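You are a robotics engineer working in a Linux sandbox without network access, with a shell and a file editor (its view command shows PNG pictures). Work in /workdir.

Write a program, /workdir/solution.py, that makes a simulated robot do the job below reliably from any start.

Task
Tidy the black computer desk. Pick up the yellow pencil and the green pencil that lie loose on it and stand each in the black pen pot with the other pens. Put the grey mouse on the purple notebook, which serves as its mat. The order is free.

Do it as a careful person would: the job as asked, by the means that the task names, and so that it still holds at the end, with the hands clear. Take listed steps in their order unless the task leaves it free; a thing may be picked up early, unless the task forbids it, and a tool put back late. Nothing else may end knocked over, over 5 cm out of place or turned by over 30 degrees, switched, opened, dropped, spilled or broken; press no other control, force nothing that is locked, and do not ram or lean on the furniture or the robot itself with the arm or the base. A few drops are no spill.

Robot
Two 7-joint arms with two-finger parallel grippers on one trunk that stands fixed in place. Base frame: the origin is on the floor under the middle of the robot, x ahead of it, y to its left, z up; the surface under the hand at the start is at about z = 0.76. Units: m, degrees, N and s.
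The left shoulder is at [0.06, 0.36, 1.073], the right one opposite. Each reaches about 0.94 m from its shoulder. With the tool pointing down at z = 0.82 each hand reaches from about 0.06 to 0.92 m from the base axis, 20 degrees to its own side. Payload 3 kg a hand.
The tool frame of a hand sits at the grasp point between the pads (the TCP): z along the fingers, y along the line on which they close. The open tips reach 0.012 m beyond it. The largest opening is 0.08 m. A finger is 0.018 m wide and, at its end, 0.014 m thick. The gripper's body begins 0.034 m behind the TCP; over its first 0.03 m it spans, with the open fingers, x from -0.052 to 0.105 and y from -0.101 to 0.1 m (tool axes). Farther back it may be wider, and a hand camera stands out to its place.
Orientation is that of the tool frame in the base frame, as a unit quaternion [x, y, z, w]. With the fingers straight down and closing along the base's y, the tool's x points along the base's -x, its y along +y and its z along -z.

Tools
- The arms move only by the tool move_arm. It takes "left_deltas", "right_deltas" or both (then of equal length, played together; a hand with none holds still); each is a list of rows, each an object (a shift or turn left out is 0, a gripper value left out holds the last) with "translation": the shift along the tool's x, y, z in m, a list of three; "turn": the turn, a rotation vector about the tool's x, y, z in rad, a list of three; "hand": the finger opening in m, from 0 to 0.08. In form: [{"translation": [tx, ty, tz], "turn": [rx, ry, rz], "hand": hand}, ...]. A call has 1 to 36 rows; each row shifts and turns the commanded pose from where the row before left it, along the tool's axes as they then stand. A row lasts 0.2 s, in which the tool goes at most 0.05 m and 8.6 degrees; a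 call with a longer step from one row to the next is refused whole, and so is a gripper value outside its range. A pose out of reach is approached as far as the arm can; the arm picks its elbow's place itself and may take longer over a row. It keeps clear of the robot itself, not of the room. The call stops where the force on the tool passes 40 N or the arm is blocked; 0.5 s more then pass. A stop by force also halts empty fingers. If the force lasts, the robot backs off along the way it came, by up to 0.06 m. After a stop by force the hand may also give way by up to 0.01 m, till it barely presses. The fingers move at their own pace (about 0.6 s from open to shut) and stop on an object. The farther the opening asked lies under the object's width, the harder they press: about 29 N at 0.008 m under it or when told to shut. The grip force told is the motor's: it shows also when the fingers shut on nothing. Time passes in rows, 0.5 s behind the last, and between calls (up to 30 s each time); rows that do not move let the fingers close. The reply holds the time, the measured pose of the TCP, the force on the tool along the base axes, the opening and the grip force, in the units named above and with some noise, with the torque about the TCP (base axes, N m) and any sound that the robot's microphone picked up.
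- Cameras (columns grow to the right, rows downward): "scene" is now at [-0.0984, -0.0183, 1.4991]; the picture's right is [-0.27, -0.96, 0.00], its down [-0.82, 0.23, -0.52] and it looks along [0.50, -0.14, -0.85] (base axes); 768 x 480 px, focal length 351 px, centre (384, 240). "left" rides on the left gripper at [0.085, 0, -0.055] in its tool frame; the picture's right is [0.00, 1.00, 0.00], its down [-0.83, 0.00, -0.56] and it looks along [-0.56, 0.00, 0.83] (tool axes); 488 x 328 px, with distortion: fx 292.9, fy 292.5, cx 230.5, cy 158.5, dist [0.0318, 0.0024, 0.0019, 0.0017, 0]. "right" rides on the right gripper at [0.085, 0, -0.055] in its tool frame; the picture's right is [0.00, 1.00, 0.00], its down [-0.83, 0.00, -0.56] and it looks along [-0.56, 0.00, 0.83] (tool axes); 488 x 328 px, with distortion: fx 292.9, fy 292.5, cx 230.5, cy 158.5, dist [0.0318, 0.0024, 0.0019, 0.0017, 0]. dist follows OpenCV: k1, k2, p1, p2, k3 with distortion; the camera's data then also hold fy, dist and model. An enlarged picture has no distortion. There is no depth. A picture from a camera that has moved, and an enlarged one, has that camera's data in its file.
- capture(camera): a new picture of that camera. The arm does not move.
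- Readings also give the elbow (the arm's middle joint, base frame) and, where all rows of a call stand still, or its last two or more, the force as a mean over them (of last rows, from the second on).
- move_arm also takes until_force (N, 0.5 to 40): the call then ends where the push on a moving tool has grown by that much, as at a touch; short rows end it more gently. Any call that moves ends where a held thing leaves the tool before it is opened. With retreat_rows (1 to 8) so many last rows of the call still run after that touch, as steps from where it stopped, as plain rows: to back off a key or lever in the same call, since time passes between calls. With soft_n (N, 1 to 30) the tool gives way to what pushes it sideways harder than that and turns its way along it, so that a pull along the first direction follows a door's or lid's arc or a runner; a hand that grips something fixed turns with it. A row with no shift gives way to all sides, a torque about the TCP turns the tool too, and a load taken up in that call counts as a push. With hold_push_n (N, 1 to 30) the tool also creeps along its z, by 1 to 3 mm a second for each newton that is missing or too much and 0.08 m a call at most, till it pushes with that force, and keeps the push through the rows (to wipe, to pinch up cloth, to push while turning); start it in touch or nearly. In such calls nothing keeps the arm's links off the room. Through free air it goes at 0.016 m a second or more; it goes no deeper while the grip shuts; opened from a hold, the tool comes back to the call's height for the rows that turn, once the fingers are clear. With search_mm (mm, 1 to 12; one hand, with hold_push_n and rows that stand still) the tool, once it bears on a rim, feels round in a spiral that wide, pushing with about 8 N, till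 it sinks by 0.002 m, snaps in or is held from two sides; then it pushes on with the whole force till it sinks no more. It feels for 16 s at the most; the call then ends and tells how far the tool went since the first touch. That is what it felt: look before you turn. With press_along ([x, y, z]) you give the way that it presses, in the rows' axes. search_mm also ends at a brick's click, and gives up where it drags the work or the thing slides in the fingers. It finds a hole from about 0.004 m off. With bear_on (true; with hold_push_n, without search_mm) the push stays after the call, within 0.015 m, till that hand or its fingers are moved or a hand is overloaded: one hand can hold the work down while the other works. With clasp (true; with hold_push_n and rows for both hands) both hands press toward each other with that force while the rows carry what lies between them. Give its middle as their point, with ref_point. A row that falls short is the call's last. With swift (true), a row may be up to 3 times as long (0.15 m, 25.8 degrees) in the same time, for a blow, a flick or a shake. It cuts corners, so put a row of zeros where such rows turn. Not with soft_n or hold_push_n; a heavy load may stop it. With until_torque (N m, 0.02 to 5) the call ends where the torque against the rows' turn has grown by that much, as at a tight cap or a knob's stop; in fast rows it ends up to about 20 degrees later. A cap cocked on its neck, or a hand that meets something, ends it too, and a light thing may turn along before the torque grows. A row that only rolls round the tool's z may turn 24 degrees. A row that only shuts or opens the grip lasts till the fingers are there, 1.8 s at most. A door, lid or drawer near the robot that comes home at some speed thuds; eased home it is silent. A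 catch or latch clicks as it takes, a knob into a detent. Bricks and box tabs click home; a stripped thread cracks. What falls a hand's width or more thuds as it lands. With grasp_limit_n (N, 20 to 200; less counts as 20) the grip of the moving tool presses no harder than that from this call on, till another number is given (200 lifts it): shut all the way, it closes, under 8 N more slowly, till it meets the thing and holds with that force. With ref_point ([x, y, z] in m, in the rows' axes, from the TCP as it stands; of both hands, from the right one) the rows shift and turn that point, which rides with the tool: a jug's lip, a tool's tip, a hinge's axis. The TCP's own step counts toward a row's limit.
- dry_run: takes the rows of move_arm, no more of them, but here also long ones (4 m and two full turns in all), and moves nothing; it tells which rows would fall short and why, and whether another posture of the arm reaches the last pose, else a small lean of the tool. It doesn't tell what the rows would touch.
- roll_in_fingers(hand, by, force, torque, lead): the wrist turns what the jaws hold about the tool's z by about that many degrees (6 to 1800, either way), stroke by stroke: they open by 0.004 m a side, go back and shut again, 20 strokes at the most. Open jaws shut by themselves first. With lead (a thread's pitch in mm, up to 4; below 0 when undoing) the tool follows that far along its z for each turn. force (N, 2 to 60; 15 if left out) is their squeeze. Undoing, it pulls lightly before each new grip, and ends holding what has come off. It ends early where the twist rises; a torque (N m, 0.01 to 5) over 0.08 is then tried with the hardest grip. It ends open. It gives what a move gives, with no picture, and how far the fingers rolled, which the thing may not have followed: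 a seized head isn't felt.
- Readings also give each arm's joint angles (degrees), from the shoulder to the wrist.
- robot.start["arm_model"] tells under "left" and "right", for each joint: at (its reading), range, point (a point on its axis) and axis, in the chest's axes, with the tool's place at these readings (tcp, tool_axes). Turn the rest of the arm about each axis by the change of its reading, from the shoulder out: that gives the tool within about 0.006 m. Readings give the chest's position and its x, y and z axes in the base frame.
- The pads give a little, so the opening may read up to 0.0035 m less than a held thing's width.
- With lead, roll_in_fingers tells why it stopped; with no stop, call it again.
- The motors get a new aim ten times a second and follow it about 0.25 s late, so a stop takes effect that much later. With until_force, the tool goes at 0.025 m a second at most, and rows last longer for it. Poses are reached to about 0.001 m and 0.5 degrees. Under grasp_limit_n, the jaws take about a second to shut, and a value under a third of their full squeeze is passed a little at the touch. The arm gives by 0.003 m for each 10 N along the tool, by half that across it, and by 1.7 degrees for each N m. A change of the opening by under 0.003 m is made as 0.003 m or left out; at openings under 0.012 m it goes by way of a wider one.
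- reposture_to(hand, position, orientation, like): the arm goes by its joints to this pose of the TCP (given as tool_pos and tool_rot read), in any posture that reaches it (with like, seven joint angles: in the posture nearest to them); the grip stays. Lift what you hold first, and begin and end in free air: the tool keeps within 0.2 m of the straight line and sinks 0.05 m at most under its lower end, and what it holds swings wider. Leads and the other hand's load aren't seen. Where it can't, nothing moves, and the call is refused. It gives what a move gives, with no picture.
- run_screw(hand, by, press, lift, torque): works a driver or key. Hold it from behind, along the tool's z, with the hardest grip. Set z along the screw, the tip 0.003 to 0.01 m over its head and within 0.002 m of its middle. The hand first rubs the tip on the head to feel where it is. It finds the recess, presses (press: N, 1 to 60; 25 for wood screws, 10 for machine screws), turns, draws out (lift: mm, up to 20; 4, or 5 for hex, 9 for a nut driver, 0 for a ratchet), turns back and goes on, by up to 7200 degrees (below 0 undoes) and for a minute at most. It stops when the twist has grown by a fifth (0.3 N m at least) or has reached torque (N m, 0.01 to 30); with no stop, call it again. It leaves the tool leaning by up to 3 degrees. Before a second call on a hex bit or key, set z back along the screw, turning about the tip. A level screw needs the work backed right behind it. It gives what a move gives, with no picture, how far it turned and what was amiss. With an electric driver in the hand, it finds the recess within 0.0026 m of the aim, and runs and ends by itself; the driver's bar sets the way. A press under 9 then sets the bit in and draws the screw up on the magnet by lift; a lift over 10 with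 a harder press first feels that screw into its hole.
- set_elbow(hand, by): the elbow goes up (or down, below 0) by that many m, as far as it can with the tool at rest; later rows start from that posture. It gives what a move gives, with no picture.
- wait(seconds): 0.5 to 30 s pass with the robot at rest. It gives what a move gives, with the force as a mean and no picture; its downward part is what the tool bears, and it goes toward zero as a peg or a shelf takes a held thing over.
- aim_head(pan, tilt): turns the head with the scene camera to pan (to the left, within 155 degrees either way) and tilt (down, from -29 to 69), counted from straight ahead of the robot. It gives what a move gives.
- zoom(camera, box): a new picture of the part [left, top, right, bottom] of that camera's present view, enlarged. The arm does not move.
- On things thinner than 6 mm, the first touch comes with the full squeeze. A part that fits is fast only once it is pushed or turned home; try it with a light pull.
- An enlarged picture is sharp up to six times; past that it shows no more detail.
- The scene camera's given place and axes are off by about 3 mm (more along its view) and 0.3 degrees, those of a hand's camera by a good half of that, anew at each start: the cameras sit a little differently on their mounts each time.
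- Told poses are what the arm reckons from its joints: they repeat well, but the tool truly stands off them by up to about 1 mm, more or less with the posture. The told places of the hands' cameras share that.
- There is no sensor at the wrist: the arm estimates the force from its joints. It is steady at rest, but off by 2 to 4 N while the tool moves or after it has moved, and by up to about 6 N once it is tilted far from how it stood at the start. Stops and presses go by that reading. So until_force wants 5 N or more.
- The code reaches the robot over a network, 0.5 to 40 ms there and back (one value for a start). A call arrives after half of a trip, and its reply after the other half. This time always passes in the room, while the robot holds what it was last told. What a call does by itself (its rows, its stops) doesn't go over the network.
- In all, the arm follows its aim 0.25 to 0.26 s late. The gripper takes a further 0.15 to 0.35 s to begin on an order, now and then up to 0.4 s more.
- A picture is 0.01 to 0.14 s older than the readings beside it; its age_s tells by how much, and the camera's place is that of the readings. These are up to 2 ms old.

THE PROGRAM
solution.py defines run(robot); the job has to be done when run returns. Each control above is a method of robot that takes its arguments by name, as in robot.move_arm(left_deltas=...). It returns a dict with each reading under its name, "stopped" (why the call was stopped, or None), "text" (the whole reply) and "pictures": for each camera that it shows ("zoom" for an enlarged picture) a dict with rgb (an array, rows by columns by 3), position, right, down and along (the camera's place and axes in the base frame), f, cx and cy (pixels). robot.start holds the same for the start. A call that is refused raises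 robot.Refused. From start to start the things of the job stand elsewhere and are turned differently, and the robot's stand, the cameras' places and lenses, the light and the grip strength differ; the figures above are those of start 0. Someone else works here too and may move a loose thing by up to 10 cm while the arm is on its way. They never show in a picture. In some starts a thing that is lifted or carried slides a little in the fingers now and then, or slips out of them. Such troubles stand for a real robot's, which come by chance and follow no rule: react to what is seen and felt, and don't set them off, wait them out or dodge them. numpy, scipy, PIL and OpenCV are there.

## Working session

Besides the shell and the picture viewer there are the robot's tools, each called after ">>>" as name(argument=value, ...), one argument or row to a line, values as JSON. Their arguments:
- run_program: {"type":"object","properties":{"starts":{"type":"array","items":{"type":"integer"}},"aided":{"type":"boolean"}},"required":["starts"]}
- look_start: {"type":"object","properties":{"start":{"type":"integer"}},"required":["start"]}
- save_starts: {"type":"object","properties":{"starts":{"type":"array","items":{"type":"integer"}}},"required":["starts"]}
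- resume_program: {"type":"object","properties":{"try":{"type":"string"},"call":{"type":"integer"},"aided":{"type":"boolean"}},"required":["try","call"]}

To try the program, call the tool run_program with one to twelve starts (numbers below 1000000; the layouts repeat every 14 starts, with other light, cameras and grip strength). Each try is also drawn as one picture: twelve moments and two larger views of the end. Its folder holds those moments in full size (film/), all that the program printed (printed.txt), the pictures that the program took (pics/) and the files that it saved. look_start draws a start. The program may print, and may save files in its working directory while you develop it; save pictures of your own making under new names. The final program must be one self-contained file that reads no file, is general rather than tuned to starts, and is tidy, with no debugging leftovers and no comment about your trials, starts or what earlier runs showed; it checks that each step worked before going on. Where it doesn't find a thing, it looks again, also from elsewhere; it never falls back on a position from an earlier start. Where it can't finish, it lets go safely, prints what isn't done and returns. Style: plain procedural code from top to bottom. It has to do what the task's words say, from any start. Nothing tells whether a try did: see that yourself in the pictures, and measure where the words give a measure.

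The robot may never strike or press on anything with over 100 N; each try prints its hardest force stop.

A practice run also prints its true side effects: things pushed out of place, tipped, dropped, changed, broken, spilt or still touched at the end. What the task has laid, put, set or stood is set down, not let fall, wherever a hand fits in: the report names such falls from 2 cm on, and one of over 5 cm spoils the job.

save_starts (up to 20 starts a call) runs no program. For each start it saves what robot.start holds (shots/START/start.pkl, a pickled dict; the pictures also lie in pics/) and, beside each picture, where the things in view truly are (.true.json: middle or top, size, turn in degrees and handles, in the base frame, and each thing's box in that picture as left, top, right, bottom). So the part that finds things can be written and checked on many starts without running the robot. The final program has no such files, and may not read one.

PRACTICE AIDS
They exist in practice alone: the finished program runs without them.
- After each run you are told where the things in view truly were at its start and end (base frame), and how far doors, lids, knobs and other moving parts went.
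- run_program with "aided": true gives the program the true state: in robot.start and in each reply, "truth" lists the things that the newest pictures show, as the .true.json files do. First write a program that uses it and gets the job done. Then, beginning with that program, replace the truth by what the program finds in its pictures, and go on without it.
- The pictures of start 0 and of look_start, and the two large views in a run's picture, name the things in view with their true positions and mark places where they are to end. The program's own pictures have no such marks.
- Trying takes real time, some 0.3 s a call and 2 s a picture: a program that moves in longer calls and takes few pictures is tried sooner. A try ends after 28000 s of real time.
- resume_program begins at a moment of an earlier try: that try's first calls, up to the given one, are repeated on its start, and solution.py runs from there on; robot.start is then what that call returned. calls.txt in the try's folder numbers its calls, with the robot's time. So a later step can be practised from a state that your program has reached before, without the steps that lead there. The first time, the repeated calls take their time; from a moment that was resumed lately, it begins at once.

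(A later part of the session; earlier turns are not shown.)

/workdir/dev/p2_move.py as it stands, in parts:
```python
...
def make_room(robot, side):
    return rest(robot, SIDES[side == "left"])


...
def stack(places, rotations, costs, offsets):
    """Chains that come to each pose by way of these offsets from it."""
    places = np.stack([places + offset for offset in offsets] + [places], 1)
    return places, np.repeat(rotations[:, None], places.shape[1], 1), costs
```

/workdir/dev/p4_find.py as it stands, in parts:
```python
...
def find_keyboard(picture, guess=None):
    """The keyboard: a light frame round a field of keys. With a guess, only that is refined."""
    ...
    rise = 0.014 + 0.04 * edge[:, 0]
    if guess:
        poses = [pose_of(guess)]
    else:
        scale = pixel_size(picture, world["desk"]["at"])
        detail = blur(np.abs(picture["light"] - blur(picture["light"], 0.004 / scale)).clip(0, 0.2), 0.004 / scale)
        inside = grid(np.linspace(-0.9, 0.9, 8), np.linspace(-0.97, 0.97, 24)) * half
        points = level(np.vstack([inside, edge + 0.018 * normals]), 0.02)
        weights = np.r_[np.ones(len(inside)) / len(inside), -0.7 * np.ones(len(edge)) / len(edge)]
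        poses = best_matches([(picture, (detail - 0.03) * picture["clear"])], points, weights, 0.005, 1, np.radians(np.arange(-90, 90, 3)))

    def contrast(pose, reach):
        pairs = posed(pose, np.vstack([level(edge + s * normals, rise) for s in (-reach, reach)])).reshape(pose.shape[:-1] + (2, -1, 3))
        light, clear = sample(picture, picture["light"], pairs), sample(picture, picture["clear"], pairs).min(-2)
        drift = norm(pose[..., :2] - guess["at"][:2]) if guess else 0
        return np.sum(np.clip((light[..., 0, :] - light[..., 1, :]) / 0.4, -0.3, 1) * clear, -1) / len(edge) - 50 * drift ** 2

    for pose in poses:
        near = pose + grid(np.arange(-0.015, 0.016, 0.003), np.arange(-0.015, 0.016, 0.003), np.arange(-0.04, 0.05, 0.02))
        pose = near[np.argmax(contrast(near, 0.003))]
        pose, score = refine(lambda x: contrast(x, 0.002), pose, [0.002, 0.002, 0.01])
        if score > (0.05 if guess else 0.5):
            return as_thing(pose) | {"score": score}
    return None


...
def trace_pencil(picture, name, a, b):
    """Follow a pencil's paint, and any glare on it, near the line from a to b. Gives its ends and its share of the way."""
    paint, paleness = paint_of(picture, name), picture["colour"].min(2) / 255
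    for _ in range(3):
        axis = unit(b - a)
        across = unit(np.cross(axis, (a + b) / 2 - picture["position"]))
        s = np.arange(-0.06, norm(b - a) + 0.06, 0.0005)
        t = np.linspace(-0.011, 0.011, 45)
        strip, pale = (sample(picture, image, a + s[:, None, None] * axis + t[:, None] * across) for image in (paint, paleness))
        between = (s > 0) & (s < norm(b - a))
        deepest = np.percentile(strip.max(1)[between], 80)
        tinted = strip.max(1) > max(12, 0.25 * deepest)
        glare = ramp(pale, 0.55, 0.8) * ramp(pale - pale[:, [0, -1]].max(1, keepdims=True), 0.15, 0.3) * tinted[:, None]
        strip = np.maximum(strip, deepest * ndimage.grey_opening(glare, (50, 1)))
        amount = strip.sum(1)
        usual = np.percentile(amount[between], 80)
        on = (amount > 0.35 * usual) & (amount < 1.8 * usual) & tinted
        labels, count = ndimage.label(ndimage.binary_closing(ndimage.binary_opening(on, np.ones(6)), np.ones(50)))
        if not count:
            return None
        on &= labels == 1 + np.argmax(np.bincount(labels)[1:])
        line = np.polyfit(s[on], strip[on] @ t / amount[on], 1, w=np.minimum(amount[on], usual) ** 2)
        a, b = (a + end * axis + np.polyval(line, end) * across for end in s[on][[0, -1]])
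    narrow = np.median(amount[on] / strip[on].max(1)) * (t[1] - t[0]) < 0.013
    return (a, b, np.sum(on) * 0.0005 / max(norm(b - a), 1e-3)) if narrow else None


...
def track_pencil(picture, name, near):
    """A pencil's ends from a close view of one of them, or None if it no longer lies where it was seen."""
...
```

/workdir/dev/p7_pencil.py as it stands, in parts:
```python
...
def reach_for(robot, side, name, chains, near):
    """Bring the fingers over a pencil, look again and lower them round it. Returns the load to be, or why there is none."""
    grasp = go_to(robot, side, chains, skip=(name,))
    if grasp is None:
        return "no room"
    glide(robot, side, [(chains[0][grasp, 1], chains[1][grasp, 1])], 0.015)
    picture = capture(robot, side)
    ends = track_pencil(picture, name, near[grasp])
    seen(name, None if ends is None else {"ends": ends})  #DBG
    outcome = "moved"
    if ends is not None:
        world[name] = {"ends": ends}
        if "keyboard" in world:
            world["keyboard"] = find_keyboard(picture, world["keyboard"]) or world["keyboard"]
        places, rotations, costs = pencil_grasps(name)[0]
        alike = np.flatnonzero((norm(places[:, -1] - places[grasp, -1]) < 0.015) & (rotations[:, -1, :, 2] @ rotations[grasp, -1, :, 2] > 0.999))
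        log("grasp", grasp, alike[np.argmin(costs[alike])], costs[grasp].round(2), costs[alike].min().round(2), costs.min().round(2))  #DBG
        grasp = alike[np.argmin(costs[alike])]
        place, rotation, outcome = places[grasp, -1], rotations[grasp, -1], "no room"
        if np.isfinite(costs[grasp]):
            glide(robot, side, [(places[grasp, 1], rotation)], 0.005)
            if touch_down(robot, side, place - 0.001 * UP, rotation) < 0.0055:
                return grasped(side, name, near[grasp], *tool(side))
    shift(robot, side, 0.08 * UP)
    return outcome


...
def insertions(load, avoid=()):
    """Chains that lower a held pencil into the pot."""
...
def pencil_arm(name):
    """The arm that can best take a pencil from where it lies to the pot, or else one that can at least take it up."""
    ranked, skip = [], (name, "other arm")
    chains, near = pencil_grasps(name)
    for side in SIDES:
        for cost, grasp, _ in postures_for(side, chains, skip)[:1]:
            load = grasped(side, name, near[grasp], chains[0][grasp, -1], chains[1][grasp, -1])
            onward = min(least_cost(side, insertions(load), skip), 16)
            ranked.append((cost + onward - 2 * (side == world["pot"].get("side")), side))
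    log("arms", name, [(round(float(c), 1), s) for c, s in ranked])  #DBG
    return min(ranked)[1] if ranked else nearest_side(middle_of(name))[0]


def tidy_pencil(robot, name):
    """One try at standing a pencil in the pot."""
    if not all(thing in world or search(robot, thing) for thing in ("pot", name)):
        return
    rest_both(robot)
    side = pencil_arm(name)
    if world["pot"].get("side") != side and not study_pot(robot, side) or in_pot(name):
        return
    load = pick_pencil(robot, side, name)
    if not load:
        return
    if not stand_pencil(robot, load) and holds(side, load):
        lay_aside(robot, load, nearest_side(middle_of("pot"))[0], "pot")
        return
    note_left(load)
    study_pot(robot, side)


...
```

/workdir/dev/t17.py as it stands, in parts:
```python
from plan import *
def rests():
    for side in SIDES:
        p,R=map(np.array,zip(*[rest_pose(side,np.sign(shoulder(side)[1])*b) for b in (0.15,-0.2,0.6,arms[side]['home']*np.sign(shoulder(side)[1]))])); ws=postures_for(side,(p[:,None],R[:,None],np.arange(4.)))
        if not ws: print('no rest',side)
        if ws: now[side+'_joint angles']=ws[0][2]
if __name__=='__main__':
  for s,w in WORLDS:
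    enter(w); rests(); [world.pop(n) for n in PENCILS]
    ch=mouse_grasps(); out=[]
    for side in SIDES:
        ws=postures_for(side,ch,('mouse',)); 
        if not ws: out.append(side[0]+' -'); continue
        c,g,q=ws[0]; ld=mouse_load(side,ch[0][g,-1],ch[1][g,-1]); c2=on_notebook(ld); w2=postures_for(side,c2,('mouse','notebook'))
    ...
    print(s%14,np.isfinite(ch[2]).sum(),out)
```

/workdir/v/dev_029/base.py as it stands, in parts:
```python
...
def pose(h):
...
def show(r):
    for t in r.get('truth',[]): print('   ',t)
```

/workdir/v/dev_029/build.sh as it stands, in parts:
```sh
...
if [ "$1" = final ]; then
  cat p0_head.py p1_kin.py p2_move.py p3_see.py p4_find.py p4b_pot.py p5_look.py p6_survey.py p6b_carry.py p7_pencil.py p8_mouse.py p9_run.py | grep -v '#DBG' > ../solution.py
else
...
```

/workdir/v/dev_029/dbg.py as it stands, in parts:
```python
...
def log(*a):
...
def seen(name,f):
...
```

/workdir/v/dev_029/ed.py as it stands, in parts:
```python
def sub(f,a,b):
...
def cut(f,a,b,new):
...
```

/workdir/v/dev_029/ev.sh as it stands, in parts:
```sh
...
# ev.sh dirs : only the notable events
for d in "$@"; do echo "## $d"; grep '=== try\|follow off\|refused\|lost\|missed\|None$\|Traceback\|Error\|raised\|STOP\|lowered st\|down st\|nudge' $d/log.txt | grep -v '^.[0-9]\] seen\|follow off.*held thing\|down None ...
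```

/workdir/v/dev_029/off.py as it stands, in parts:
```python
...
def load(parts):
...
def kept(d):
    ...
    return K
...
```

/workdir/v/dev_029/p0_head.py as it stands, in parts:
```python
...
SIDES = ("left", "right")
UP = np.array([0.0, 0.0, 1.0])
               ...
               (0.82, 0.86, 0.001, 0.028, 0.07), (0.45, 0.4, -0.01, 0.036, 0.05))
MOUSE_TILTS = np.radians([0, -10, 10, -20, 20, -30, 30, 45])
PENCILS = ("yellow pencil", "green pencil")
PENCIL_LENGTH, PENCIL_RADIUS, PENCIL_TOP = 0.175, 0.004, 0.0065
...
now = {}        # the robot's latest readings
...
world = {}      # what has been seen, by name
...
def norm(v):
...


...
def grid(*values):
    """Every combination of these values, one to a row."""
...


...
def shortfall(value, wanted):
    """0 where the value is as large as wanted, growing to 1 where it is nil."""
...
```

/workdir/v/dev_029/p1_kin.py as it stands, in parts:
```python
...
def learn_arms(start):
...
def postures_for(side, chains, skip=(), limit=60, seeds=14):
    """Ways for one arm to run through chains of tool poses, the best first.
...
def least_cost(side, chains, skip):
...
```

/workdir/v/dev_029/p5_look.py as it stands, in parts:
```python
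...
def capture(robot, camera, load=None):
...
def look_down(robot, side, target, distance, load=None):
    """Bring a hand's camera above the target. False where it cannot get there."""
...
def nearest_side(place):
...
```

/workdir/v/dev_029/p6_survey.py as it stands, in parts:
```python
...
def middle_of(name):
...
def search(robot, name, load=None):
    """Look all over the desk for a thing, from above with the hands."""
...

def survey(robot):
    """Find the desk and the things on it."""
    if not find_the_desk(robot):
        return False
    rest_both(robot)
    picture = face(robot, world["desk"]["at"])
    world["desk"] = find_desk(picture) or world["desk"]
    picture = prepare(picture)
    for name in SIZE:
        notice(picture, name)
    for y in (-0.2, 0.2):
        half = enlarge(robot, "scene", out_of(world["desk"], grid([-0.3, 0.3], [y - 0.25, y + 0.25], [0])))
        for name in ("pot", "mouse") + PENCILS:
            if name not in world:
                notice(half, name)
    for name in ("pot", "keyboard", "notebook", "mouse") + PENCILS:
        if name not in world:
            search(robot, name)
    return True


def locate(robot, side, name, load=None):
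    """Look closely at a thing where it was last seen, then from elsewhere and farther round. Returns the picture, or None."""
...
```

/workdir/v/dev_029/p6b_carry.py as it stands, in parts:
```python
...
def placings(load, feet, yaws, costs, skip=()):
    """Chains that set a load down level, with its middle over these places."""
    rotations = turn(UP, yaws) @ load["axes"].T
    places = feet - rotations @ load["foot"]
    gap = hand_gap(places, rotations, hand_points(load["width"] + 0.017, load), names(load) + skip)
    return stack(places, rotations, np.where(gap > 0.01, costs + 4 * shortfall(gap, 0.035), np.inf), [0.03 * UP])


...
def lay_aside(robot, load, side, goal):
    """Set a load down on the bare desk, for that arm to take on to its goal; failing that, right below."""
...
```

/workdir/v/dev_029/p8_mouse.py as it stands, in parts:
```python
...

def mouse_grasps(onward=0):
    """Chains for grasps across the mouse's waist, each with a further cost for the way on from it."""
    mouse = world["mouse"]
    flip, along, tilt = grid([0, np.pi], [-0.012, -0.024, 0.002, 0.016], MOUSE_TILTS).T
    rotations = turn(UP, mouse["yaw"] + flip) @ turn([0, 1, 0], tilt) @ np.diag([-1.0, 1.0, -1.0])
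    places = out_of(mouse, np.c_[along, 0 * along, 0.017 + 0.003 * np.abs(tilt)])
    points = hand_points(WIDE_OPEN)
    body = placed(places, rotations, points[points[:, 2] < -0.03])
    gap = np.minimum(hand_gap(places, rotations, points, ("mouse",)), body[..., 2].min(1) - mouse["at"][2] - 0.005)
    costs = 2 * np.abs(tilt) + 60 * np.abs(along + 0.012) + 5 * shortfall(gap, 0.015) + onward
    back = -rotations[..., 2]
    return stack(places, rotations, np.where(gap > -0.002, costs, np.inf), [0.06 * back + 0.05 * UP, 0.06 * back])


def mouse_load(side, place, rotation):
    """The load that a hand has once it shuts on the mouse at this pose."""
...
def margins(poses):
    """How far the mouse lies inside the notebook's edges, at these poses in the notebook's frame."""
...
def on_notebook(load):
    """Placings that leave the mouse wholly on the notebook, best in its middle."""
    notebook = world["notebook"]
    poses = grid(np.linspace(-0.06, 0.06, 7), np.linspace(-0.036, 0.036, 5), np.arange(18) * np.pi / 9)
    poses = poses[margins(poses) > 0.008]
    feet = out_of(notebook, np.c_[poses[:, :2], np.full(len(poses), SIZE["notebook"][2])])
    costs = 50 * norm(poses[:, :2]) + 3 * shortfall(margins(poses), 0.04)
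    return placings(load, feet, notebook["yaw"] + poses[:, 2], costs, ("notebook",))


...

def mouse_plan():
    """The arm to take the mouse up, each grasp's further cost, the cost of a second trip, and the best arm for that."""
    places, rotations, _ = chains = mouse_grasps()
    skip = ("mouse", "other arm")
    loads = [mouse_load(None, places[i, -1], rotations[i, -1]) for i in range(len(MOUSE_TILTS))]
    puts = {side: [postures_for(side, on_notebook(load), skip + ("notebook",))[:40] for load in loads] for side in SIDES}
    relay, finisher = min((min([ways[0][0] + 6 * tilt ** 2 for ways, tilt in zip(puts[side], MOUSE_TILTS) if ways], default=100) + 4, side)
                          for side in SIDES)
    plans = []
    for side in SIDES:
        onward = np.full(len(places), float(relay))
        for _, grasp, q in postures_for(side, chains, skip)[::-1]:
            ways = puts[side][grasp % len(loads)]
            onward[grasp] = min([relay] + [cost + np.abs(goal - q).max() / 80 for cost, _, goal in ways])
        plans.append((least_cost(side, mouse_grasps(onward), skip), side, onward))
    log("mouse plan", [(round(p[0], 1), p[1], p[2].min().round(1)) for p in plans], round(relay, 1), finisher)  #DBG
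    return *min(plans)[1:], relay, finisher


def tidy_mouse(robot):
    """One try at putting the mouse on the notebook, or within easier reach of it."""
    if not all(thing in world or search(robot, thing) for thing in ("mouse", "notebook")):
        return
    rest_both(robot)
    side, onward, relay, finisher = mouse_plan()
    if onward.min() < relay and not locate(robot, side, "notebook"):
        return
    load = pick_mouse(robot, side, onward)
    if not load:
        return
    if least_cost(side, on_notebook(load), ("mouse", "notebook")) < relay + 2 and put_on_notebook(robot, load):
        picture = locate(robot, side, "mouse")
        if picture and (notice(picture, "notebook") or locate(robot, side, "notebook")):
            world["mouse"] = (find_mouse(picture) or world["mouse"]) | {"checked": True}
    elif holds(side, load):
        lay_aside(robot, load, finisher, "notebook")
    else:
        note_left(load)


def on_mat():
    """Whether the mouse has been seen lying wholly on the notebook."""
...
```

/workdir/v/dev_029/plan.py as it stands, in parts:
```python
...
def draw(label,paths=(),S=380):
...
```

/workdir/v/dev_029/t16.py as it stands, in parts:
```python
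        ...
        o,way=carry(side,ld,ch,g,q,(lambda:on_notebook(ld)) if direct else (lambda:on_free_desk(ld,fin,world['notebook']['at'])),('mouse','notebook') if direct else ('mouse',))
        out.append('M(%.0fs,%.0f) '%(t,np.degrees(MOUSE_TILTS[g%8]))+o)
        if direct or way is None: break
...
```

```bash
cd /workdir; mkdir -p v/dev_031; cp dev/p*.py v/dev_031/; cd dev; python3 - <<'E'
from ed import *
# mouse plan over all grasps
sub('p0_head.py','MOUSE_TILTS = np.radians([0, -10, 10, -20, 20, -30, 30, 45])\n','')
sub('p8_mouse.py','''def mouse_grasps(onward=0):
    """Chains for grasps across the mouse's waist, each with a further cost for the way on from it."""
    mouse = world["mouse"]
    flip, along, tilt = grid([0, np.pi], [-0.012, -0.024, 0.002, 0.016], MOUSE_TILTS).T
''','''def mouse_grips():
    """The ways to hold the mouse: the hand's turn, its place along the mouse, and its tilt."""
    return grid([0, np.pi], [-0.012, -0.024, 0.002, 0.016], np.radians([0, -10, 10, -20, 20, -30, 30, 45])).T


def mouse_grasps(onward=0):
    """Chains for grasps across the mouse's waist, each with a further cost for the way on from it."""
    mouse = world["mouse"]
    flip, along, tilt = mouse_grips()
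''')
sub('p8_mouse.py','''    poses = poses[margins(poses) > 0.008]''','''    poses = poses[margins(poses) > 0.006]''')
sub('p8_mouse.py','''3 * shortfall(margins(poses), 0.04)''','''3 * shortfall(margins(poses), 0.04) + 20 * shortfall(margins(poses), 0.012)''')
sub('p6b_carry.py','''    return stack(places, rotations, np.where(gap > 0.01, costs + 4 * shortfall(gap, 0.035), np.inf), [0.03 * UP])''',
'''    costs = costs + 4 * shortfall(gap, 0.035) + 20 * shortfall(gap, 0.016)
    return stack(places, rotations, np.where(gap > 0.008, costs, np.inf), [0.03 * UP])''')
cut('p8_mouse.py','def mouse_plan():','    plans = []','''def mouse_plan(surcharge):
    """The arm to take the mouse up, each grasp's further cost, the cost of a second trip, and the best arm for that."""
    places, rotations, _ = chains = mouse_grasps()
    skip = ("mouse", "other arm")
    _, along, tilt = mouse_grips()
    ends = [on_notebook(mouse_load(None, place, rotation)) for place, rotation in zip(places[:, -1], rotations[:, -1])]
    puts = {side: [postures_for(side, end, skip + ("notebook",))[:40] for end in ends] for side in SIDES}
    awkward = surcharge + 6 * tilt ** 2 + 60 * np.abs(along - along[0])
    relay, finisher = min((np.min(awkward + [ways[0][0] if ways else 100 for ways in puts[side]]), side) for side in SIDES)
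''')
sub('p8_mouse.py','''            ways = puts[side][grasp % len(loads)]
            onward[grasp] = min([relay] + [cost + np.abs(goal - q).max() / 80 for cost, _, goal in ways])''','''            onward[grasp] = min([relay] + [cost + np.abs(goal - q).max() / 80 for cost, _, goal in puts[side][grasp]])''')
sub('p8_mouse.py','''def tidy_mouse(robot):
    """One try at putting the mouse on the notebook, or within easier reach of it."""''','''def tidy_mouse(robot, tries):
    """One try at putting the mouse on the notebook or, the more readily the fewer tries went before, within easier reach of it."""''')
sub('p8_mouse.py','mouse_plan()\n    if onward','mouse_plan(4 + tries)\n    if onward')
sub('p9_run.py','''    for _ in range(3):
        for name in sorted''','''    for lap in range(3):
        for name in sorted''')
sub('p9_run.py','''        for _ in range(3):
            if not on_mat():
                log("=== try mouse")  #DBG
                tidy_mouse(robot)''','''        for tries in range(3 * lap, 3 * lap + 3):
            if not on_mat():
                log("=== try mouse")  #DBG
                tidy_mouse(robot, tries)''')
# keyboard
sub('p7_pencil.py','''        if "keyboard" in world:
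            world["keyboard"] = find_keyboard(picture, world["keyboard"]) or world["keyboard"]
''','')
sub('p7_pencil.py','''    picture = capture(robot, side)
    ends = track_pencil(picture, name, near[grasp])''','''    ends = track_pencil(capture(robot, side), name, near[grasp])''')
sub('p4_find.py','''        drift = norm(pose[..., :2] - guess["at"][:2]) if guess else 0
''','')
sub('p4_find.py',''' / len(edge) - 50 * drift ** 2''',''' / len(edge)''')
sub('p4_find.py','''np.arange(-0.015, 0.016, 0.003), np.arange(-0.015, 0.016, 0.003)''','''np.arange(-0.018, 0.019, 0.003), np.arange(-0.018, 0.019, 0.003)''')
sub('p4_find.py','score > (0.05 if guess else 0.5)','score > 0.5')
sub('p6_survey.py','''            search(robot, name)
    return True
''','''            search(robot, name)
    if "keyboard" in world:
        measure_keyboard(robot)
    return True
''')
sub('p6_survey.py','''def survey(robot):''','''def measure_keyboard(robot):
    """See the keyboard from nearer than the head can, since the fingers may have to go down right beside it."""
    for side in nearest_side(middle_of("keyboard")):
        if make_room(robot, side) and look_down(robot, side, middle_of("keyboard"), 0.42):
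            before = world["keyboard"]  #DBG
            world["keyboard"] = find_keyboard(capture(robot, side), world["keyboard"]) or world["keyboard"]
            seen("keyboard", before); seen("keyboard", world["keyboard"])  #DBG
            return


def survey(robot):''')
# pencil arm
sub('p7_pencil.py','- 2 * (side == world["pot"].get("side"))','- (side == world["pot"].get("side"))')
sub('p7_pencil.py','''        lay_aside(robot, load, nearest_side(middle_of("pot"))[0], "pot")''','''        chains = insertions(load)
        lay_aside(robot, load, min(SIDES, key=lambda arm: least_cost(arm, chains, (name, "other arm"))), "pot")''')
E
cd ..; sed -i 's/mouse_plan()/mouse_plan(4)/; s/np.degrees(MOUSE_TILTS\[g%8\])/np.degrees(mouse_grips()[2][g])/' dev/t16.py; dev/build.sh; (python3 dev/t16.py 0 1 2 3 4 5 6 > v/a.txt 2>&1 & python3 dev/t16.py 7 8 9 10 11 12 13 > v/b.txt 2>&1; wait); cat v/a.txt v/b.txt | sed 's/\(c[0-9.]*\)[ 0-9]*/\1 /g'
```

```text
1926 ../solution.py
0 l 6s c6.7 | r 8s c5.0 | M(12s,20) r 6s c1.1 | M(12s,0) l 2s c0.5 
1 r 7s c1.4 | r 6s c1.4 | M(16s,-10) r 7s c3.7 
2 l 8s c1.7 | r 8s c3.8 | M(17s,-10) l 6s c0.0 
3 l 7s c8.3 | l 7s c8.3 | M(11s,0) l 7s c0.0 
4 l 6s c3.1 | r 8s c2.3 | M(5s,30) l 7s c4.0 
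5 r 7s c1.9 | r 7s c1.2 | M(7s,30) r 6s c0.5 
6 l 7s c1.0 | l 8s c1.0 | M(12s,-10) r 9s c1.1 | M(12s,0) l 2s c0.0 
Trac ebac k (most rec ent c all last):
  File "/workdir/dev/t16.py", line 16, in <module>
    for s,w in [WORLDS[int(i)] for i in sys.argv[1:]]:
                ~~~~~~^^^^^^^^
IndexError: list index out of range
```

```bash
cd /workdir; (python3 dev/t16.py 7 8 9 > v/a.txt 2>&1 & python3 dev/t16.py 10 11 12 > v/b.txt 2>&1; wait); cat v/a.txt v/b.txt | sed 's/\(c[0-9.]*\)[ 0-9]*/\1 /g'
```

```text
7 r 7s c1.3 | r 7s c1.3 | M(17s,30) r 7s c0.3 
8 r 8s c1.0 | r 8s c1.0 | M(17s,30) r 7s c0.5 
9 l 6s c2.7 | l 7s c3.4 | M(11s,-20) r 7s c2.4 
10 r 7s c3.2 | r 7s c2.8 | M(12s,-10) r 7s c0.9 | M(13s,-10) l 3s c0.0 
11 r 8s c3.0 | r 8s c2.1 | M(17s,-20) r 6s c0.5 
12 r 8s c2.4 | r 8s c1.8 | M(15s,30) r 7s c0.0 
```

>>> run_program(
  starts=[74],
  aided=true,
)

```text
start 74: the program ran to its end; ended at 322 s after 227 calls; force stops 0; side effects: none; picture: runs/032_start74/film.png
truly, at the start (base frame, m): pencil middle [0.275, -0.073, 0.764], turned -99.0 degrees; pen pot middle [0.506, -0.109, 0.809], turned 101.0 degrees; pencil middle [0.432, 0.353, 0.764], turned 70.0 degrees; computer mouse middle [0.447, -0.31, 0.779], turned -116.0 degrees; notebook middle [0.59, 0.142, 0.766], turned -16.0 degrees; pen middle [0.484, -0.127, 0.835], turned 37.0 degrees; marker pen middle [0.507, -0.126, 0.831], turned -153.0 degrees; pen middle [0.527, -0.089, 0.835], turned -139.0 degrees; pen middle [0.502, -0.081, 0.835], turned -77.0 degrees
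truly, at the end (base frame, m): pencil middle [0.491, -0.114, 0.835], turned 8.0 degrees; pen pot middle [0.506, -0.109, 0.809], turned 101.0 degrees; pencil middle [0.488, -0.101, 0.838], turned -5.0 degrees; computer mouse middle [0.608, 0.183, 0.792], turned -94.0 degrees; notebook middle [0.59, 0.142, 0.766], turned -16.0 degrees
All done.
```

View /workdir/runs/032_start74/film.png

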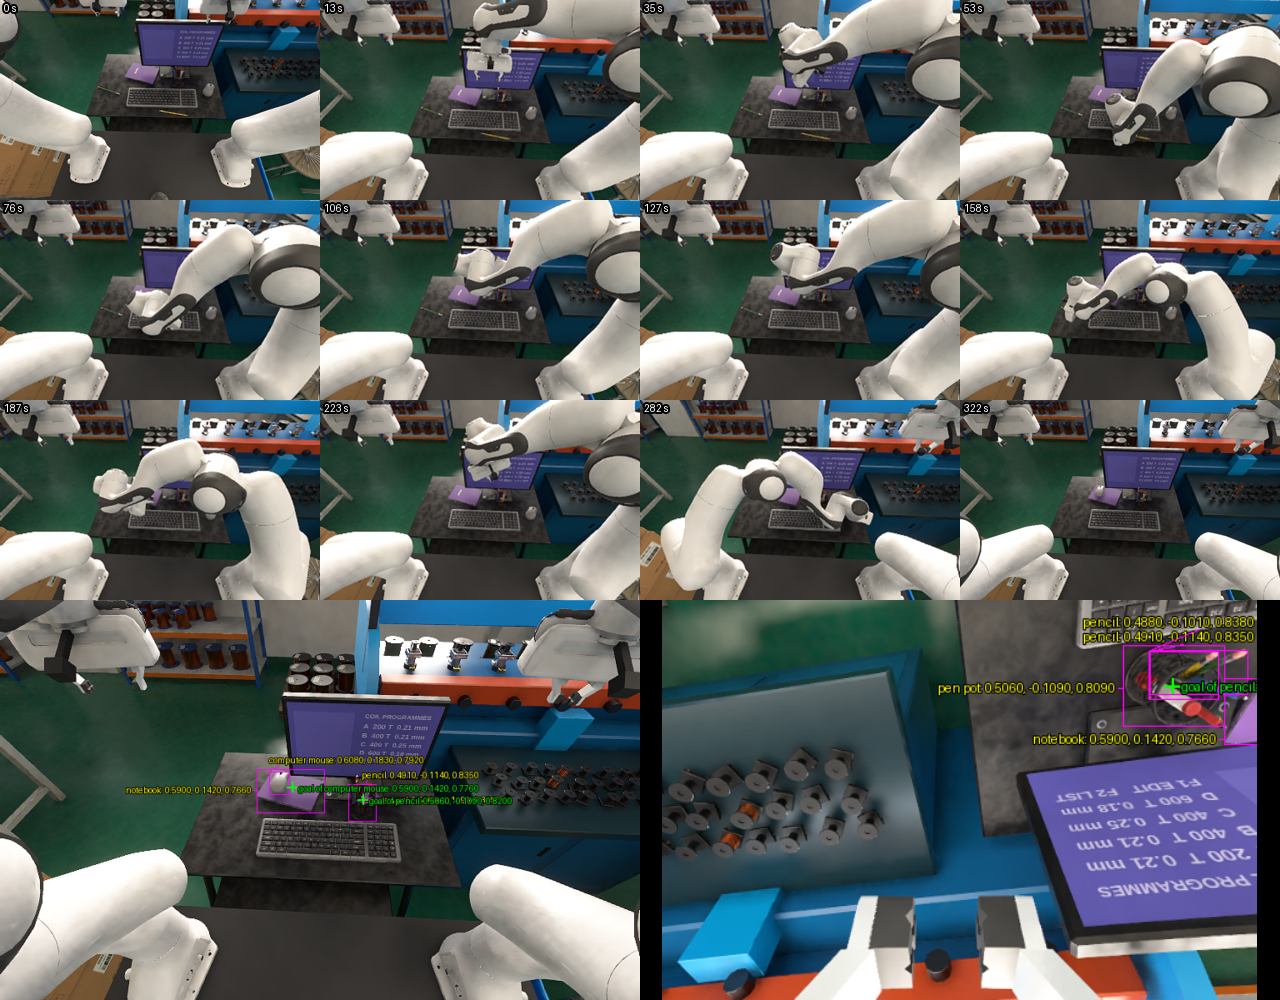

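```bash
cd /workdir; grep 'seen keyboard\|mouse plan\|arms\|insert' runs/032_start74/log.txt | sed 's/np.float64//g'| cut -c1-150
```

```text
[8] seen keyboard [ 0.381 -0.     0.76 ] 0.85 
[13] seen keyboard [ 0.381 -0.     0.76 ] 0.85 err [1 4] yaw -0 tilt 0
[13] seen keyboard [ 0.383 -0.002  0.76 ] 0.99 err [3 2] yaw 0 tilt 0
[16] arms yellow pencil [(3.3, 'left'), (2.3, 'right')]
[86] insert {'line': 0.0065, 'close': 0.0117, 'gap': 0.038} lean 14.3 cost 2.78 2.31
[136] arms green pencil [(9.2, 'left'), (5.9, 'right')]
[192] insert {'line': 0.0041, 'close': 0.0074, 'gap': 0.0306} lean 17.9 cost 5.39 3.2
[241] mouse plan [((9.4), 'left', (4.0)), ((9.7), 'right', (6.9))] 8.7 left
```

```bash
cd /workdir; cat > dev/t51.py <<'E'
from plan import *
K=kept('runs/031_start89' if 0 else sorted(glob.glob('runs/*_start13')+glob.glob('runs/*_start27')+glob.glob('runs/*_start41')+glob.glob('runs/*_start55')+glob.glob('runs/*_start69'))[-1])
learn_arms(pickle.load(open('shots/13/start.pkl','rb')))
T={}
for k in K:
    for t in k['truth'] or []: T.setdefault(t['name']+str(np.round(t['centre'],1)),t)
for n,t in T.items(): print(n,t['centre'],t['yaw'])
k=[k for k in K if 'mouse' in k['world'] and 'pot' in k['world']][0]; now.update(k['now']); world.update(k['world'])
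print({n:{a:np.round(b,3).tolist() for a,b in v.items() if a in('at','yaw','ends')} for n,v in world.items()})
im=cv2.resize(draw(13,S=200),None,fx=2,fy=2); sc=cv2.resize(cv2.imread('shots/13/pics/000_scene.png'),(960,600))
cv2.imwrite('v/show.png',np.hstack([im,sc]))
E
ls -d runs/*_start13 runs/*_start27 runs/*_start41 runs/*_start55 runs/*_start69 2>/dev/null; python3 dev/t51.py
```

```text
runs/002_start13
runs/005_start13
runs/022_start13
runs/023_start13
pencil[0.2 1.2 0.8] [0.157, 1.222, 0.764] 135.0
pencil[0.3 0.8 0.8] [0.323, 0.846, 0.764] 130.0
notebook[-0.   0.8  0.8] [-0.007, 0.834, 0.766] 118.0
pen pot[-0.   1.1  0.8] [-0.016, 1.063, 0.809] 45.0
computer mouse[-0.1  1.3  0.8] [-0.058, 1.342, 0.779] 154.0
pen[0.  1.1 0.8] [0.012, 1.057, 0.835] 164.0
pen[-0.   1.1  0.8] [-0.043, 1.071, 0.835] -19.0
marker pen[-0.   1.1  0.8] [-0.029, 1.053, 0.831] 151.0
keyboard[0.1 1.1 0.8] [0.118, 1.112, 0.773] 135.0
pencil[-0.   1.1  1. ] [-0.002, 1.098, 1.041] -135.0
pencil[-0.   1.1  0.8] [-0.015, 1.086, 0.85] -134.0
pencil[0.  1.  1.1] [0.01, 1.041, 1.054] -14.0
pencil[-0.   1.   0.9] [-0.005, 1.046, 0.865] -17.0
pencil[0.  1.  0.8] [0.007, 1.046, 0.847] -10.0
{'gaze': {'at': [-0.01, 1.019, 0.76]}, 'desk': {'at': [0.0, 1.014, 0.76], 'yaw': -2.362}, 'pot': {'at': [-0.016, 1.063, 0.76]}, 'keyboard': {'at': [0.117, 1.111, 0.76], 'yaw': -2.361}, 'notebook': {'at': [-0.0, 0.842, 0.76], 'yaw': 0.485}, 'mouse': {'at': [-0.059, 1.343, 0.76], 'yaw': -2.02}}
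```

View /workdir/v/show.png

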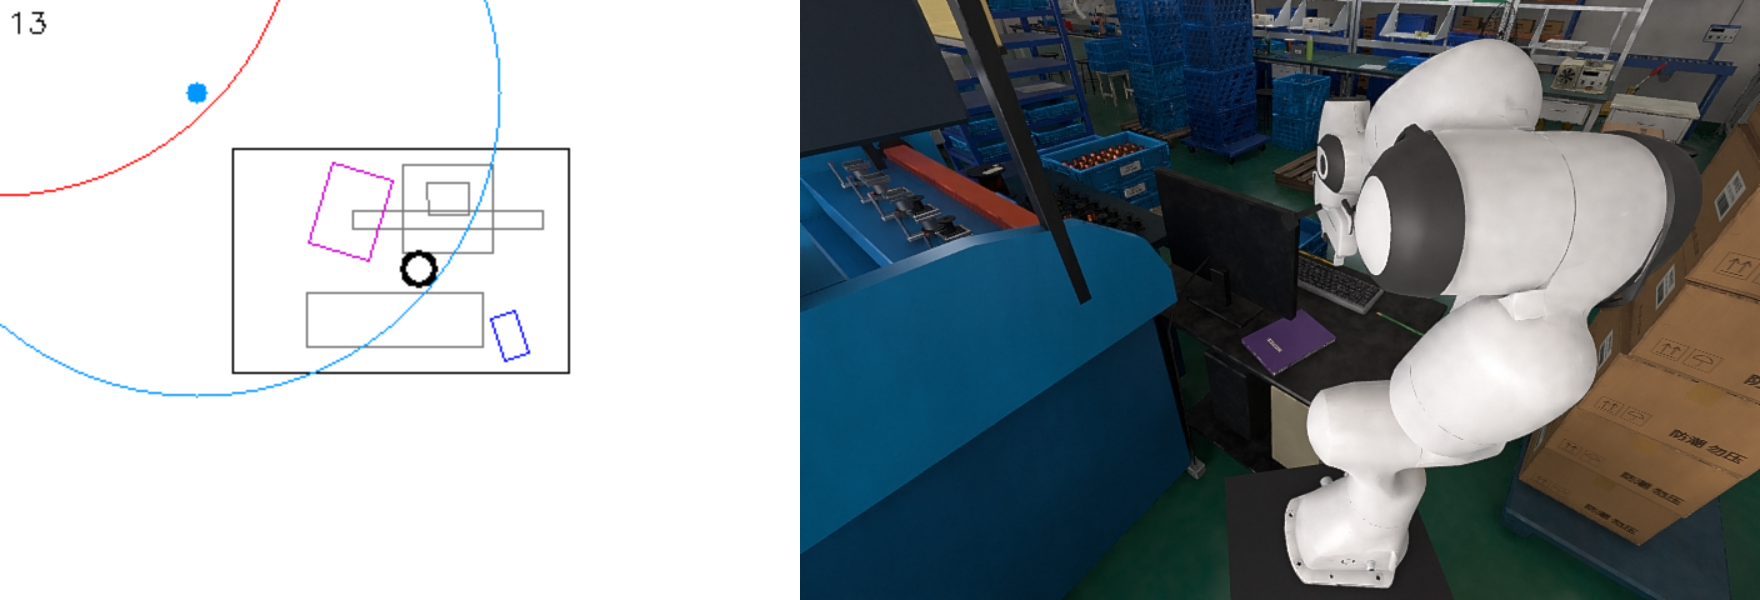

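>>> run_program(
  starts=[84,85,86,87,88,90,91,92,93,94,95,96],
  aided=true,
)

```text
start 84: the program ran to its end; ended at 432 s after 298 calls; force stops 0; side effects: none; picture: runs/033_start84/film.png
truly, at the start (base frame, m): pencil middle [0.339, 0.008, 0.764], turned 87.0 degrees; pen pot middle [0.559, -0.318, 0.809], turned 8.0 degrees; pencil middle [0.575, 0.171, 0.764], turned -78.0 degrees; computer mouse middle [0.406, -0.498, 0.779], turned -103.0 degrees; notebook middle [0.747, 0.091, 0.766], turned -97.0 degrees; pen middle [0.542, -0.296, 0.835], turned -48.0 degrees; pen middle [0.549, -0.327, 0.824], turned -22.0 degrees; marker pen middle [0.545, -0.313, 0.832], turned -114.0 degrees; pen middle [0.558, -0.298, 0.83], turned -41.0 degrees; keyboard middle [0.43, -0.056, 0.773], turned -90.0 degrees
truly, at the end (base frame, m): pencil middle [0.562, -0.298, 0.837], turned -60.0 degrees; pen pot middle [0.559, -0.318, 0.809], turned 8.0 degrees; pencil middle [0.567, -0.332, 0.836], turned -66.0 degrees; computer mouse middle [0.746, 0.089, 0.792], turned 123.0 degrees; notebook middle [0.747, 0.091, 0.766], turned -97.0 degrees
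All done.

start 85: the program ran to its end; ended at 340 s after 234 calls; force stops 0; side effects: none; picture: runs/033_start85/film.png
truly, at the start (base frame, m): pencil middle [0.325, -0.084, 0.764], turned -90.0 degrees; pen pot middle [0.56, -0.094, 0.809], turned 180.0 degrees; pencil middle [0.365, 0.263, 0.764], turned 177.0 degrees; computer mouse middle [0.555, -0.41, 0.779], turned 115.0 degrees; notebook middle [0.699, 0.194, 0.766], turned -68.0 degrees; pen middle [0.573, -0.119, 0.835], turned 116.0 degrees; pen middle [0.532, -0.093, 0.835], turned 2.0 degrees; pen middle [0.545, -0.07, 0.835], turned -60.0 degrees; marker pen middle [0.577, -0.096, 0.831], turned -73.0 degrees; keyboard middle [0.43, -0.034, 0.773], turned -90.0 degrees
truly, at the end (base frame, m): pencil middle [0.545, -0.122, 0.849], turned 51.0 degrees; pen pot middle [0.56, -0.094, 0.809], turned 180.0 degrees; pencil middle [0.559, -0.077, 0.835], turned -113.0 degrees; computer mouse middle [0.681, 0.183, 0.792], turned 91.0 degrees; notebook middle [0.699, 0.194, 0.766], turned -68.0 degrees
All done.

start 86: the program ran to its end; ended at 385 s after 252 calls; force stops 0; side effects: none; picture: runs/033_start86/film.png
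truly, at the start (base frame, m): pencil middle [0.275, -0.127, 0.764], turned -90.0 degrees; pen pot middle [0.529, -0.043, 0.809], turned -17.0 degrees; pencil middle [0.35, 0.273, 0.764], turned 67.0 degrees; computer mouse middle [0.367, -0.388, 0.779], turned -12.0 degrees; notebook middle [0.618, 0.228, 0.766], turned -130.0 degrees; pen middle [0.537, -0.071, 0.835], turned 103.0 degrees; pen middle [0.556, -0.052, 0.835], turned 165.0 degrees; pen middle [0.523, -0.016, 0.835], turned -81.0 degrees; marker pen middle [0.514, -0.036, 0.831], turned 90.0 degrees
truly, at the end (base frame, m): pencil middle [0.519, -0.057, 0.835], turned 33.0 degrees; pen pot middle [0.529, -0.043, 0.809], turned -17.0 degrees; pencil middle [0.519, -0.073, 0.849], turned 61.0 degrees; computer mouse middle [0.617, 0.224, 0.792], turned 70.0 degrees; notebook middle [0.618, 0.228, 0.766], turned -130.0 degrees
All done.

start 87: the program ran to its end; ended at 345 s after 224 calls; force stops 0; side effects: none; picture: runs/033_start87/film.png
truly, at the start (base frame, m): pencil middle [0.372, 0.056, 0.764], turned 83.0 degrees; pen pot middle [0.61, -0.074, 0.809], turned 76.0 degrees; pencil middle [0.544, 0.39, 0.764], turned 5.0 degrees; computer mouse middle [0.458, -0.315, 0.779], turned -164.0 degrees; notebook middle [0.783, 0.289, 0.766], turned -124.0 degrees; pen middle [0.61, -0.083, 0.823], turned 150.0 degrees; marker pen middle [0.627, -0.079, 0.83], turned -155.0 degrees; pen middle [0.601, -0.076, 0.823], turned 61.0 degrees; pen middle [0.608, -0.063, 0.823], turned -16.0 degrees; keyboard middle [0.48, 0.073, 0.773], turned -90.0 degrees
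truly, at the end (base frame, m): pencil middle [0.579, -0.067, 0.848], turned -48.0 degrees; pen pot middle [0.61, -0.074, 0.809], turned 76.0 degrees; pencil middle [0.619, -0.044, 0.849], turned 82.0 degrees; computer mouse middle [0.781, 0.286, 0.792], turned -124.0 degrees; notebook middle [0.783, 0.289, 0.766], turned -124.0 degrees
All done.

start 88: the program ran to its end; ended at 374 s after 268 calls; force stops 0; side effects: none; picture: runs/033_start88/film.png
truly, at the start (base frame, m): pencil middle [0.275, -0.073, 0.764], turned -99.0 degrees; pen pot middle [0.506, -0.109, 0.809], turned 101.0 degrees; pencil middle [0.432, 0.353, 0.764], turned 70.0 degrees; computer mouse middle [0.447, -0.31, 0.779], turned -116.0 degrees; notebook middle [0.59, 0.142, 0.766], turned -16.0 degrees; pen middle [0.484, -0.127, 0.835], turned 37.0 degrees; marker pen middle [0.507, -0.126, 0.831], turned -153.0 degrees; pen middle [0.527, -0.09, 0.835], turned -139.0 degrees; pen middle [0.502, -0.081, 0.835], turned -77.0 degrees; keyboard middle [0.38, -0.004, 0.773], turned -90.0 degrees; bobbin middle [0.622, -0.599, 0.821], turned 146.0 degrees; bobbin middle [0.679, -0.588, 0.821], turned -162.0 degrees; bobbin middle [0.551, -0.602, 0.821], turned 157.0 degrees
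truly, at the end (base frame, m): pencil middle [0.499, -0.127, 0.837], turned -74.0 degrees; pen pot middle [0.506, -0.109, 0.809], turned 101.0 degrees; pencil middle [0.492, -0.1, 0.835], turned -9.0 degrees; computer mouse middle [0.581, 0.165, 0.792], turned 166.0 degrees; notebook middle [0.59, 0.142, 0.766], turned -16.0 degrees
All done.

start 90: the program ran to its end; ended at 450 s after 289 calls; force stops 0; side effects: none; picture: runs/033_start90/film.png
truly, at the start (base frame, m): pencil middle [0.325, -0.132, 0.764], turned -90.0 degrees; pen pot middle [0.559, -0.228, 0.809], turned 76.0 degrees; pencil middle [0.509, 0.214, 0.764], turned -137.0 degrees; computer mouse middle [0.561, -0.432, 0.779], turned -150.0 degrees; notebook middle [0.756, 0.2, 0.766], turned -46.0 degrees; pen middle [0.532, -0.235, 0.835], turned 12.0 degrees; marker pen middle [0.553, -0.244, 0.831], turned -177.0 degrees; pen middle [0.567, -0.201, 0.835], turned -102.0 degrees; pen middle [0.586, -0.219, 0.835], turned -164.0 degrees; keyboard middle [0.43, -0.082, 0.773], turned -90.0 degrees
truly, at the end (base frame, m): pencil middle [0.574, -0.232, 0.835], turned 158.0 degrees; pen pot middle [0.559, -0.228, 0.809], turned 76.0 degrees; pencil middle [0.554, -0.197, 0.849], turned -107.0 degrees; computer mouse middle [0.755, 0.197, 0.792], turned -66.0 degrees; notebook middle [0.756, 0.2, 0.766], turned -46.0 degrees
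All done.

start 91: the program ran to its end; ended at 379 s after 276 calls; force stops 0; side effects: none; picture: runs/033_start91/film.png
truly, at the start (base frame, m): pencil middle [0.325, -0.178, 0.764], turned -90.0 degrees; pen pot middle [0.56, -0.188, 0.809], turned 180.0 degrees; pencil middle [0.329, 0.134, 0.764], turned -80.0 degrees; computer mouse middle [0.58, -0.488, 0.779], turned 180.0 degrees; notebook middle [0.65, 0.071, 0.766], turned -100.0 degrees; pen middle [0.532, -0.187, 0.835], turned 1.0 degrees; pen middle [0.573, -0.213, 0.835], turned 116.0 degrees; pen middle [0.544, -0.164, 0.835], turned -61.0 degrees; marker pen middle [0.576, -0.19, 0.831], turned -74.0 degrees; keyboard middle [0.43, -0.128, 0.773], turned -90.0 degrees
truly, at the end (base frame, m): pencil middle [0.559, -0.203, 0.834], turned 88.0 degrees; pen pot middle [0.56, -0.188, 0.809], turned 180.0 degrees; pencil middle [0.535, -0.197, 0.844], turned 174.0 degrees; computer mouse middle [0.652, 0.066, 0.792], turned 40.0 degrees; notebook middle [0.65, 0.071, 0.766], turned -100.0 degrees
All done.

start 92: the program ran to its end; ended at 336 s after 224 calls; force stops 0; side effects: none; picture: runs/033_start92/film.png
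truly, at the start (base frame, m): pencil middle [0.32, -0.101, 0.764], turned -96.0 degrees; pen pot middle [0.56, -0.186, 0.809], turned 180.0 degrees; pencil middle [0.525, 0.209, 0.764], turned 77.0 degrees; computer mouse middle [0.409, -0.475, 0.779], turned 35.0 degrees; notebook middle [0.691, 0.176, 0.766], turned -164.0 degrees; pen middle [0.532, -0.185, 0.835], turned 1.0 degrees; pen middle [0.573, -0.211, 0.835], turned 116.0 degrees; pen middle [0.544, -0.162, 0.835], turned -61.0 degrees; marker pen middle [0.576, -0.188, 0.831], turned -74.0 degrees; keyboard middle [0.43, -0.126, 0.773], turned -90.0 degrees
truly, at the end (base frame, m): pencil middle [0.541, -0.211, 0.849], turned 42.0 degrees; pen pot middle [0.56, -0.186, 0.809], turned 180.0 degrees; pencil middle [0.563, -0.155, 0.849], turned -119.0 degrees; computer mouse middle [0.685, 0.177, 0.792], turned -104.0 degrees; notebook middle [0.691, 0.176, 0.766], turned -164.0 degrees
All done.

start 93: the program ran to its end; ended at 313 s after 218 calls; force stops 0; side effects: none; picture: runs/033_start93/film.png
truly, at the start (base frame, m): pencil middle [0.361, -0.263, 0.764], turned 90.0 degrees; pen pot middle [0.61, -0.152, 0.809], turned -180.0 degrees; pencil middle [0.641, 0.272, 0.764], turned 163.0 degrees; computer mouse middle [0.61, -0.445, 0.779], turned 133.0 degrees; notebook middle [0.698, 0.042, 0.766], turned 106.0 degrees; pen middle [0.623, -0.177, 0.835], turned 116.0 degrees; pen middle [0.582, -0.151, 0.835], turned 1.0 degrees; marker pen middle [0.626, -0.154, 0.831], turned -74.0 degrees; pen middle [0.595, -0.128, 0.835], turned -61.0 degrees; keyboard middle [0.48, -0.092, 0.773], turned -90.0 degrees
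truly, at the end (base frame, m): pencil middle [0.602, -0.165, 0.835], turned 64.0 degrees; pen pot middle [0.61, -0.152, 0.809], turned -180.0 degrees; pencil middle [0.588, -0.136, 0.844], turned -34.0 degrees; computer mouse middle [0.672, 0.059, 0.792], turned 67.0 degrees; notebook middle [0.698, 0.042, 0.766], turned 106.0 degrees
All done.

start 94: the program ran to its end; ended at 422 s after 268 calls; force stops 0; side effects: none; picture: runs/033_start94/film.png
truly, at the start (base frame, m): pencil middle [0.375, -0.2, 0.764], turned -90.0 degrees; pen pot middle [0.609, -0.28, 0.809], turned -16.0 degrees; pencil middle [0.538, 0.197, 0.764], turned 23.0 degrees; computer mouse middle [0.634, -0.479, 0.779], turned 116.0 degrees; notebook middle [0.812, 0.098, 0.766], turned 90.0 degrees; pen middle [0.617, -0.307, 0.835], turned 104.0 degrees; marker pen middle [0.594, -0.273, 0.831], turned 91.0 degrees; pen middle [0.636, -0.288, 0.835], turned 166.0 degrees; pen middle [0.603, -0.253, 0.835], turned -80.0 degrees; keyboard middle [0.48, -0.15, 0.773], turned -90.0 degrees
truly, at the end (base frame, m): pencil middle [0.592, -0.306, 0.849], turned 61.0 degrees; pen pot middle [0.609, -0.28, 0.809], turned -16.0 degrees; pencil middle [0.614, -0.263, 0.836], turned -78.0 degrees; computer mouse middle [0.81, 0.101, 0.792], turned 71.0 degrees; notebook middle [0.812, 0.098, 0.766], turned 90.0 degrees
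All done.

start 95: the program ran to its end; ended at 384 s after 270 calls; force stops 1, the hardest at 40 N; side effects: none; picture: runs/033_start95/film.png
truly, at the start (base frame, m): pencil middle [0.325, -0.207, 0.764], turned -90.0 degrees; pen pot middle [0.594, -0.078, 0.809], turned -143.0 degrees; pencil middle [0.539, 0.155, 0.764], turned -91.0 degrees; computer mouse middle [0.589, -0.462, 0.779], turned 88.0 degrees; notebook middle [0.68, 0.195, 0.766], turned -26.0 degrees; pen middle [0.567, -0.068, 0.835], turned -23.0 degrees; marker pen middle [0.608, -0.07, 0.831], turned -36.0 degrees; pen middle [0.62, -0.09, 0.835], turned 153.0 degrees; pen middle [0.571, -0.094, 0.835], turned 39.0 degrees; keyboard middle [0.43, -0.157, 0.773], turned -90.0 degrees
truly, at the end (base frame, m): pencil middle [0.607, -0.06, 0.838], turned -176.0 degrees; pen pot middle [0.594, -0.078, 0.809], turned -143.0 degrees; pencil middle [0.566, -0.088, 0.848], turned 29.0 degrees; computer mouse middle [0.683, 0.194, 0.792], turned 94.0 degrees; notebook middle [0.68, 0.195, 0.766], turned -26.0 degrees
All done.

start 96: the program ran to its end; ended at 330 s after 226 calls; force stops 0; side effects: none; picture: runs/033_start96/film.png
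truly, at the start (base frame, m): pencil middle [0.373, -0.062, 0.764], turned -82.0 degrees; pen pot middle [0.663, -0.102, 0.809], turned 160.0 degrees; pencil middle [0.47, 0.237, 0.764], turned 180.0 degrees; computer mouse middle [0.43, -0.532, 0.779], turned 170.0 degrees; notebook middle [0.75, 0.162, 0.766], turned 95.0 degrees; pen middle [0.667, -0.13, 0.835], turned 96.0 degrees; pen middle [0.637, -0.091, 0.835], turned -18.0 degrees; marker pen middle [0.678, -0.11, 0.831], turned -94.0 degrees; pen middle [0.657, -0.074, 0.835], turned -80.0 degrees; keyboard middle [0.48, -0.023, 0.773], turned -90.0 degrees
truly, at the end (base frame, m): pencil middle [0.634, -0.108, 0.847], turned -7.0 degrees; pen pot middle [0.663, -0.102, 0.809], turned 160.0 degrees; pencil middle [0.644, -0.079, 0.848], turned -53.0 degrees; computer mouse middle [0.749, 0.168, 0.792], turned -86.0 degrees; notebook middle [0.75, 0.162, 0.766], turned 95.0 degrees
All done.
```

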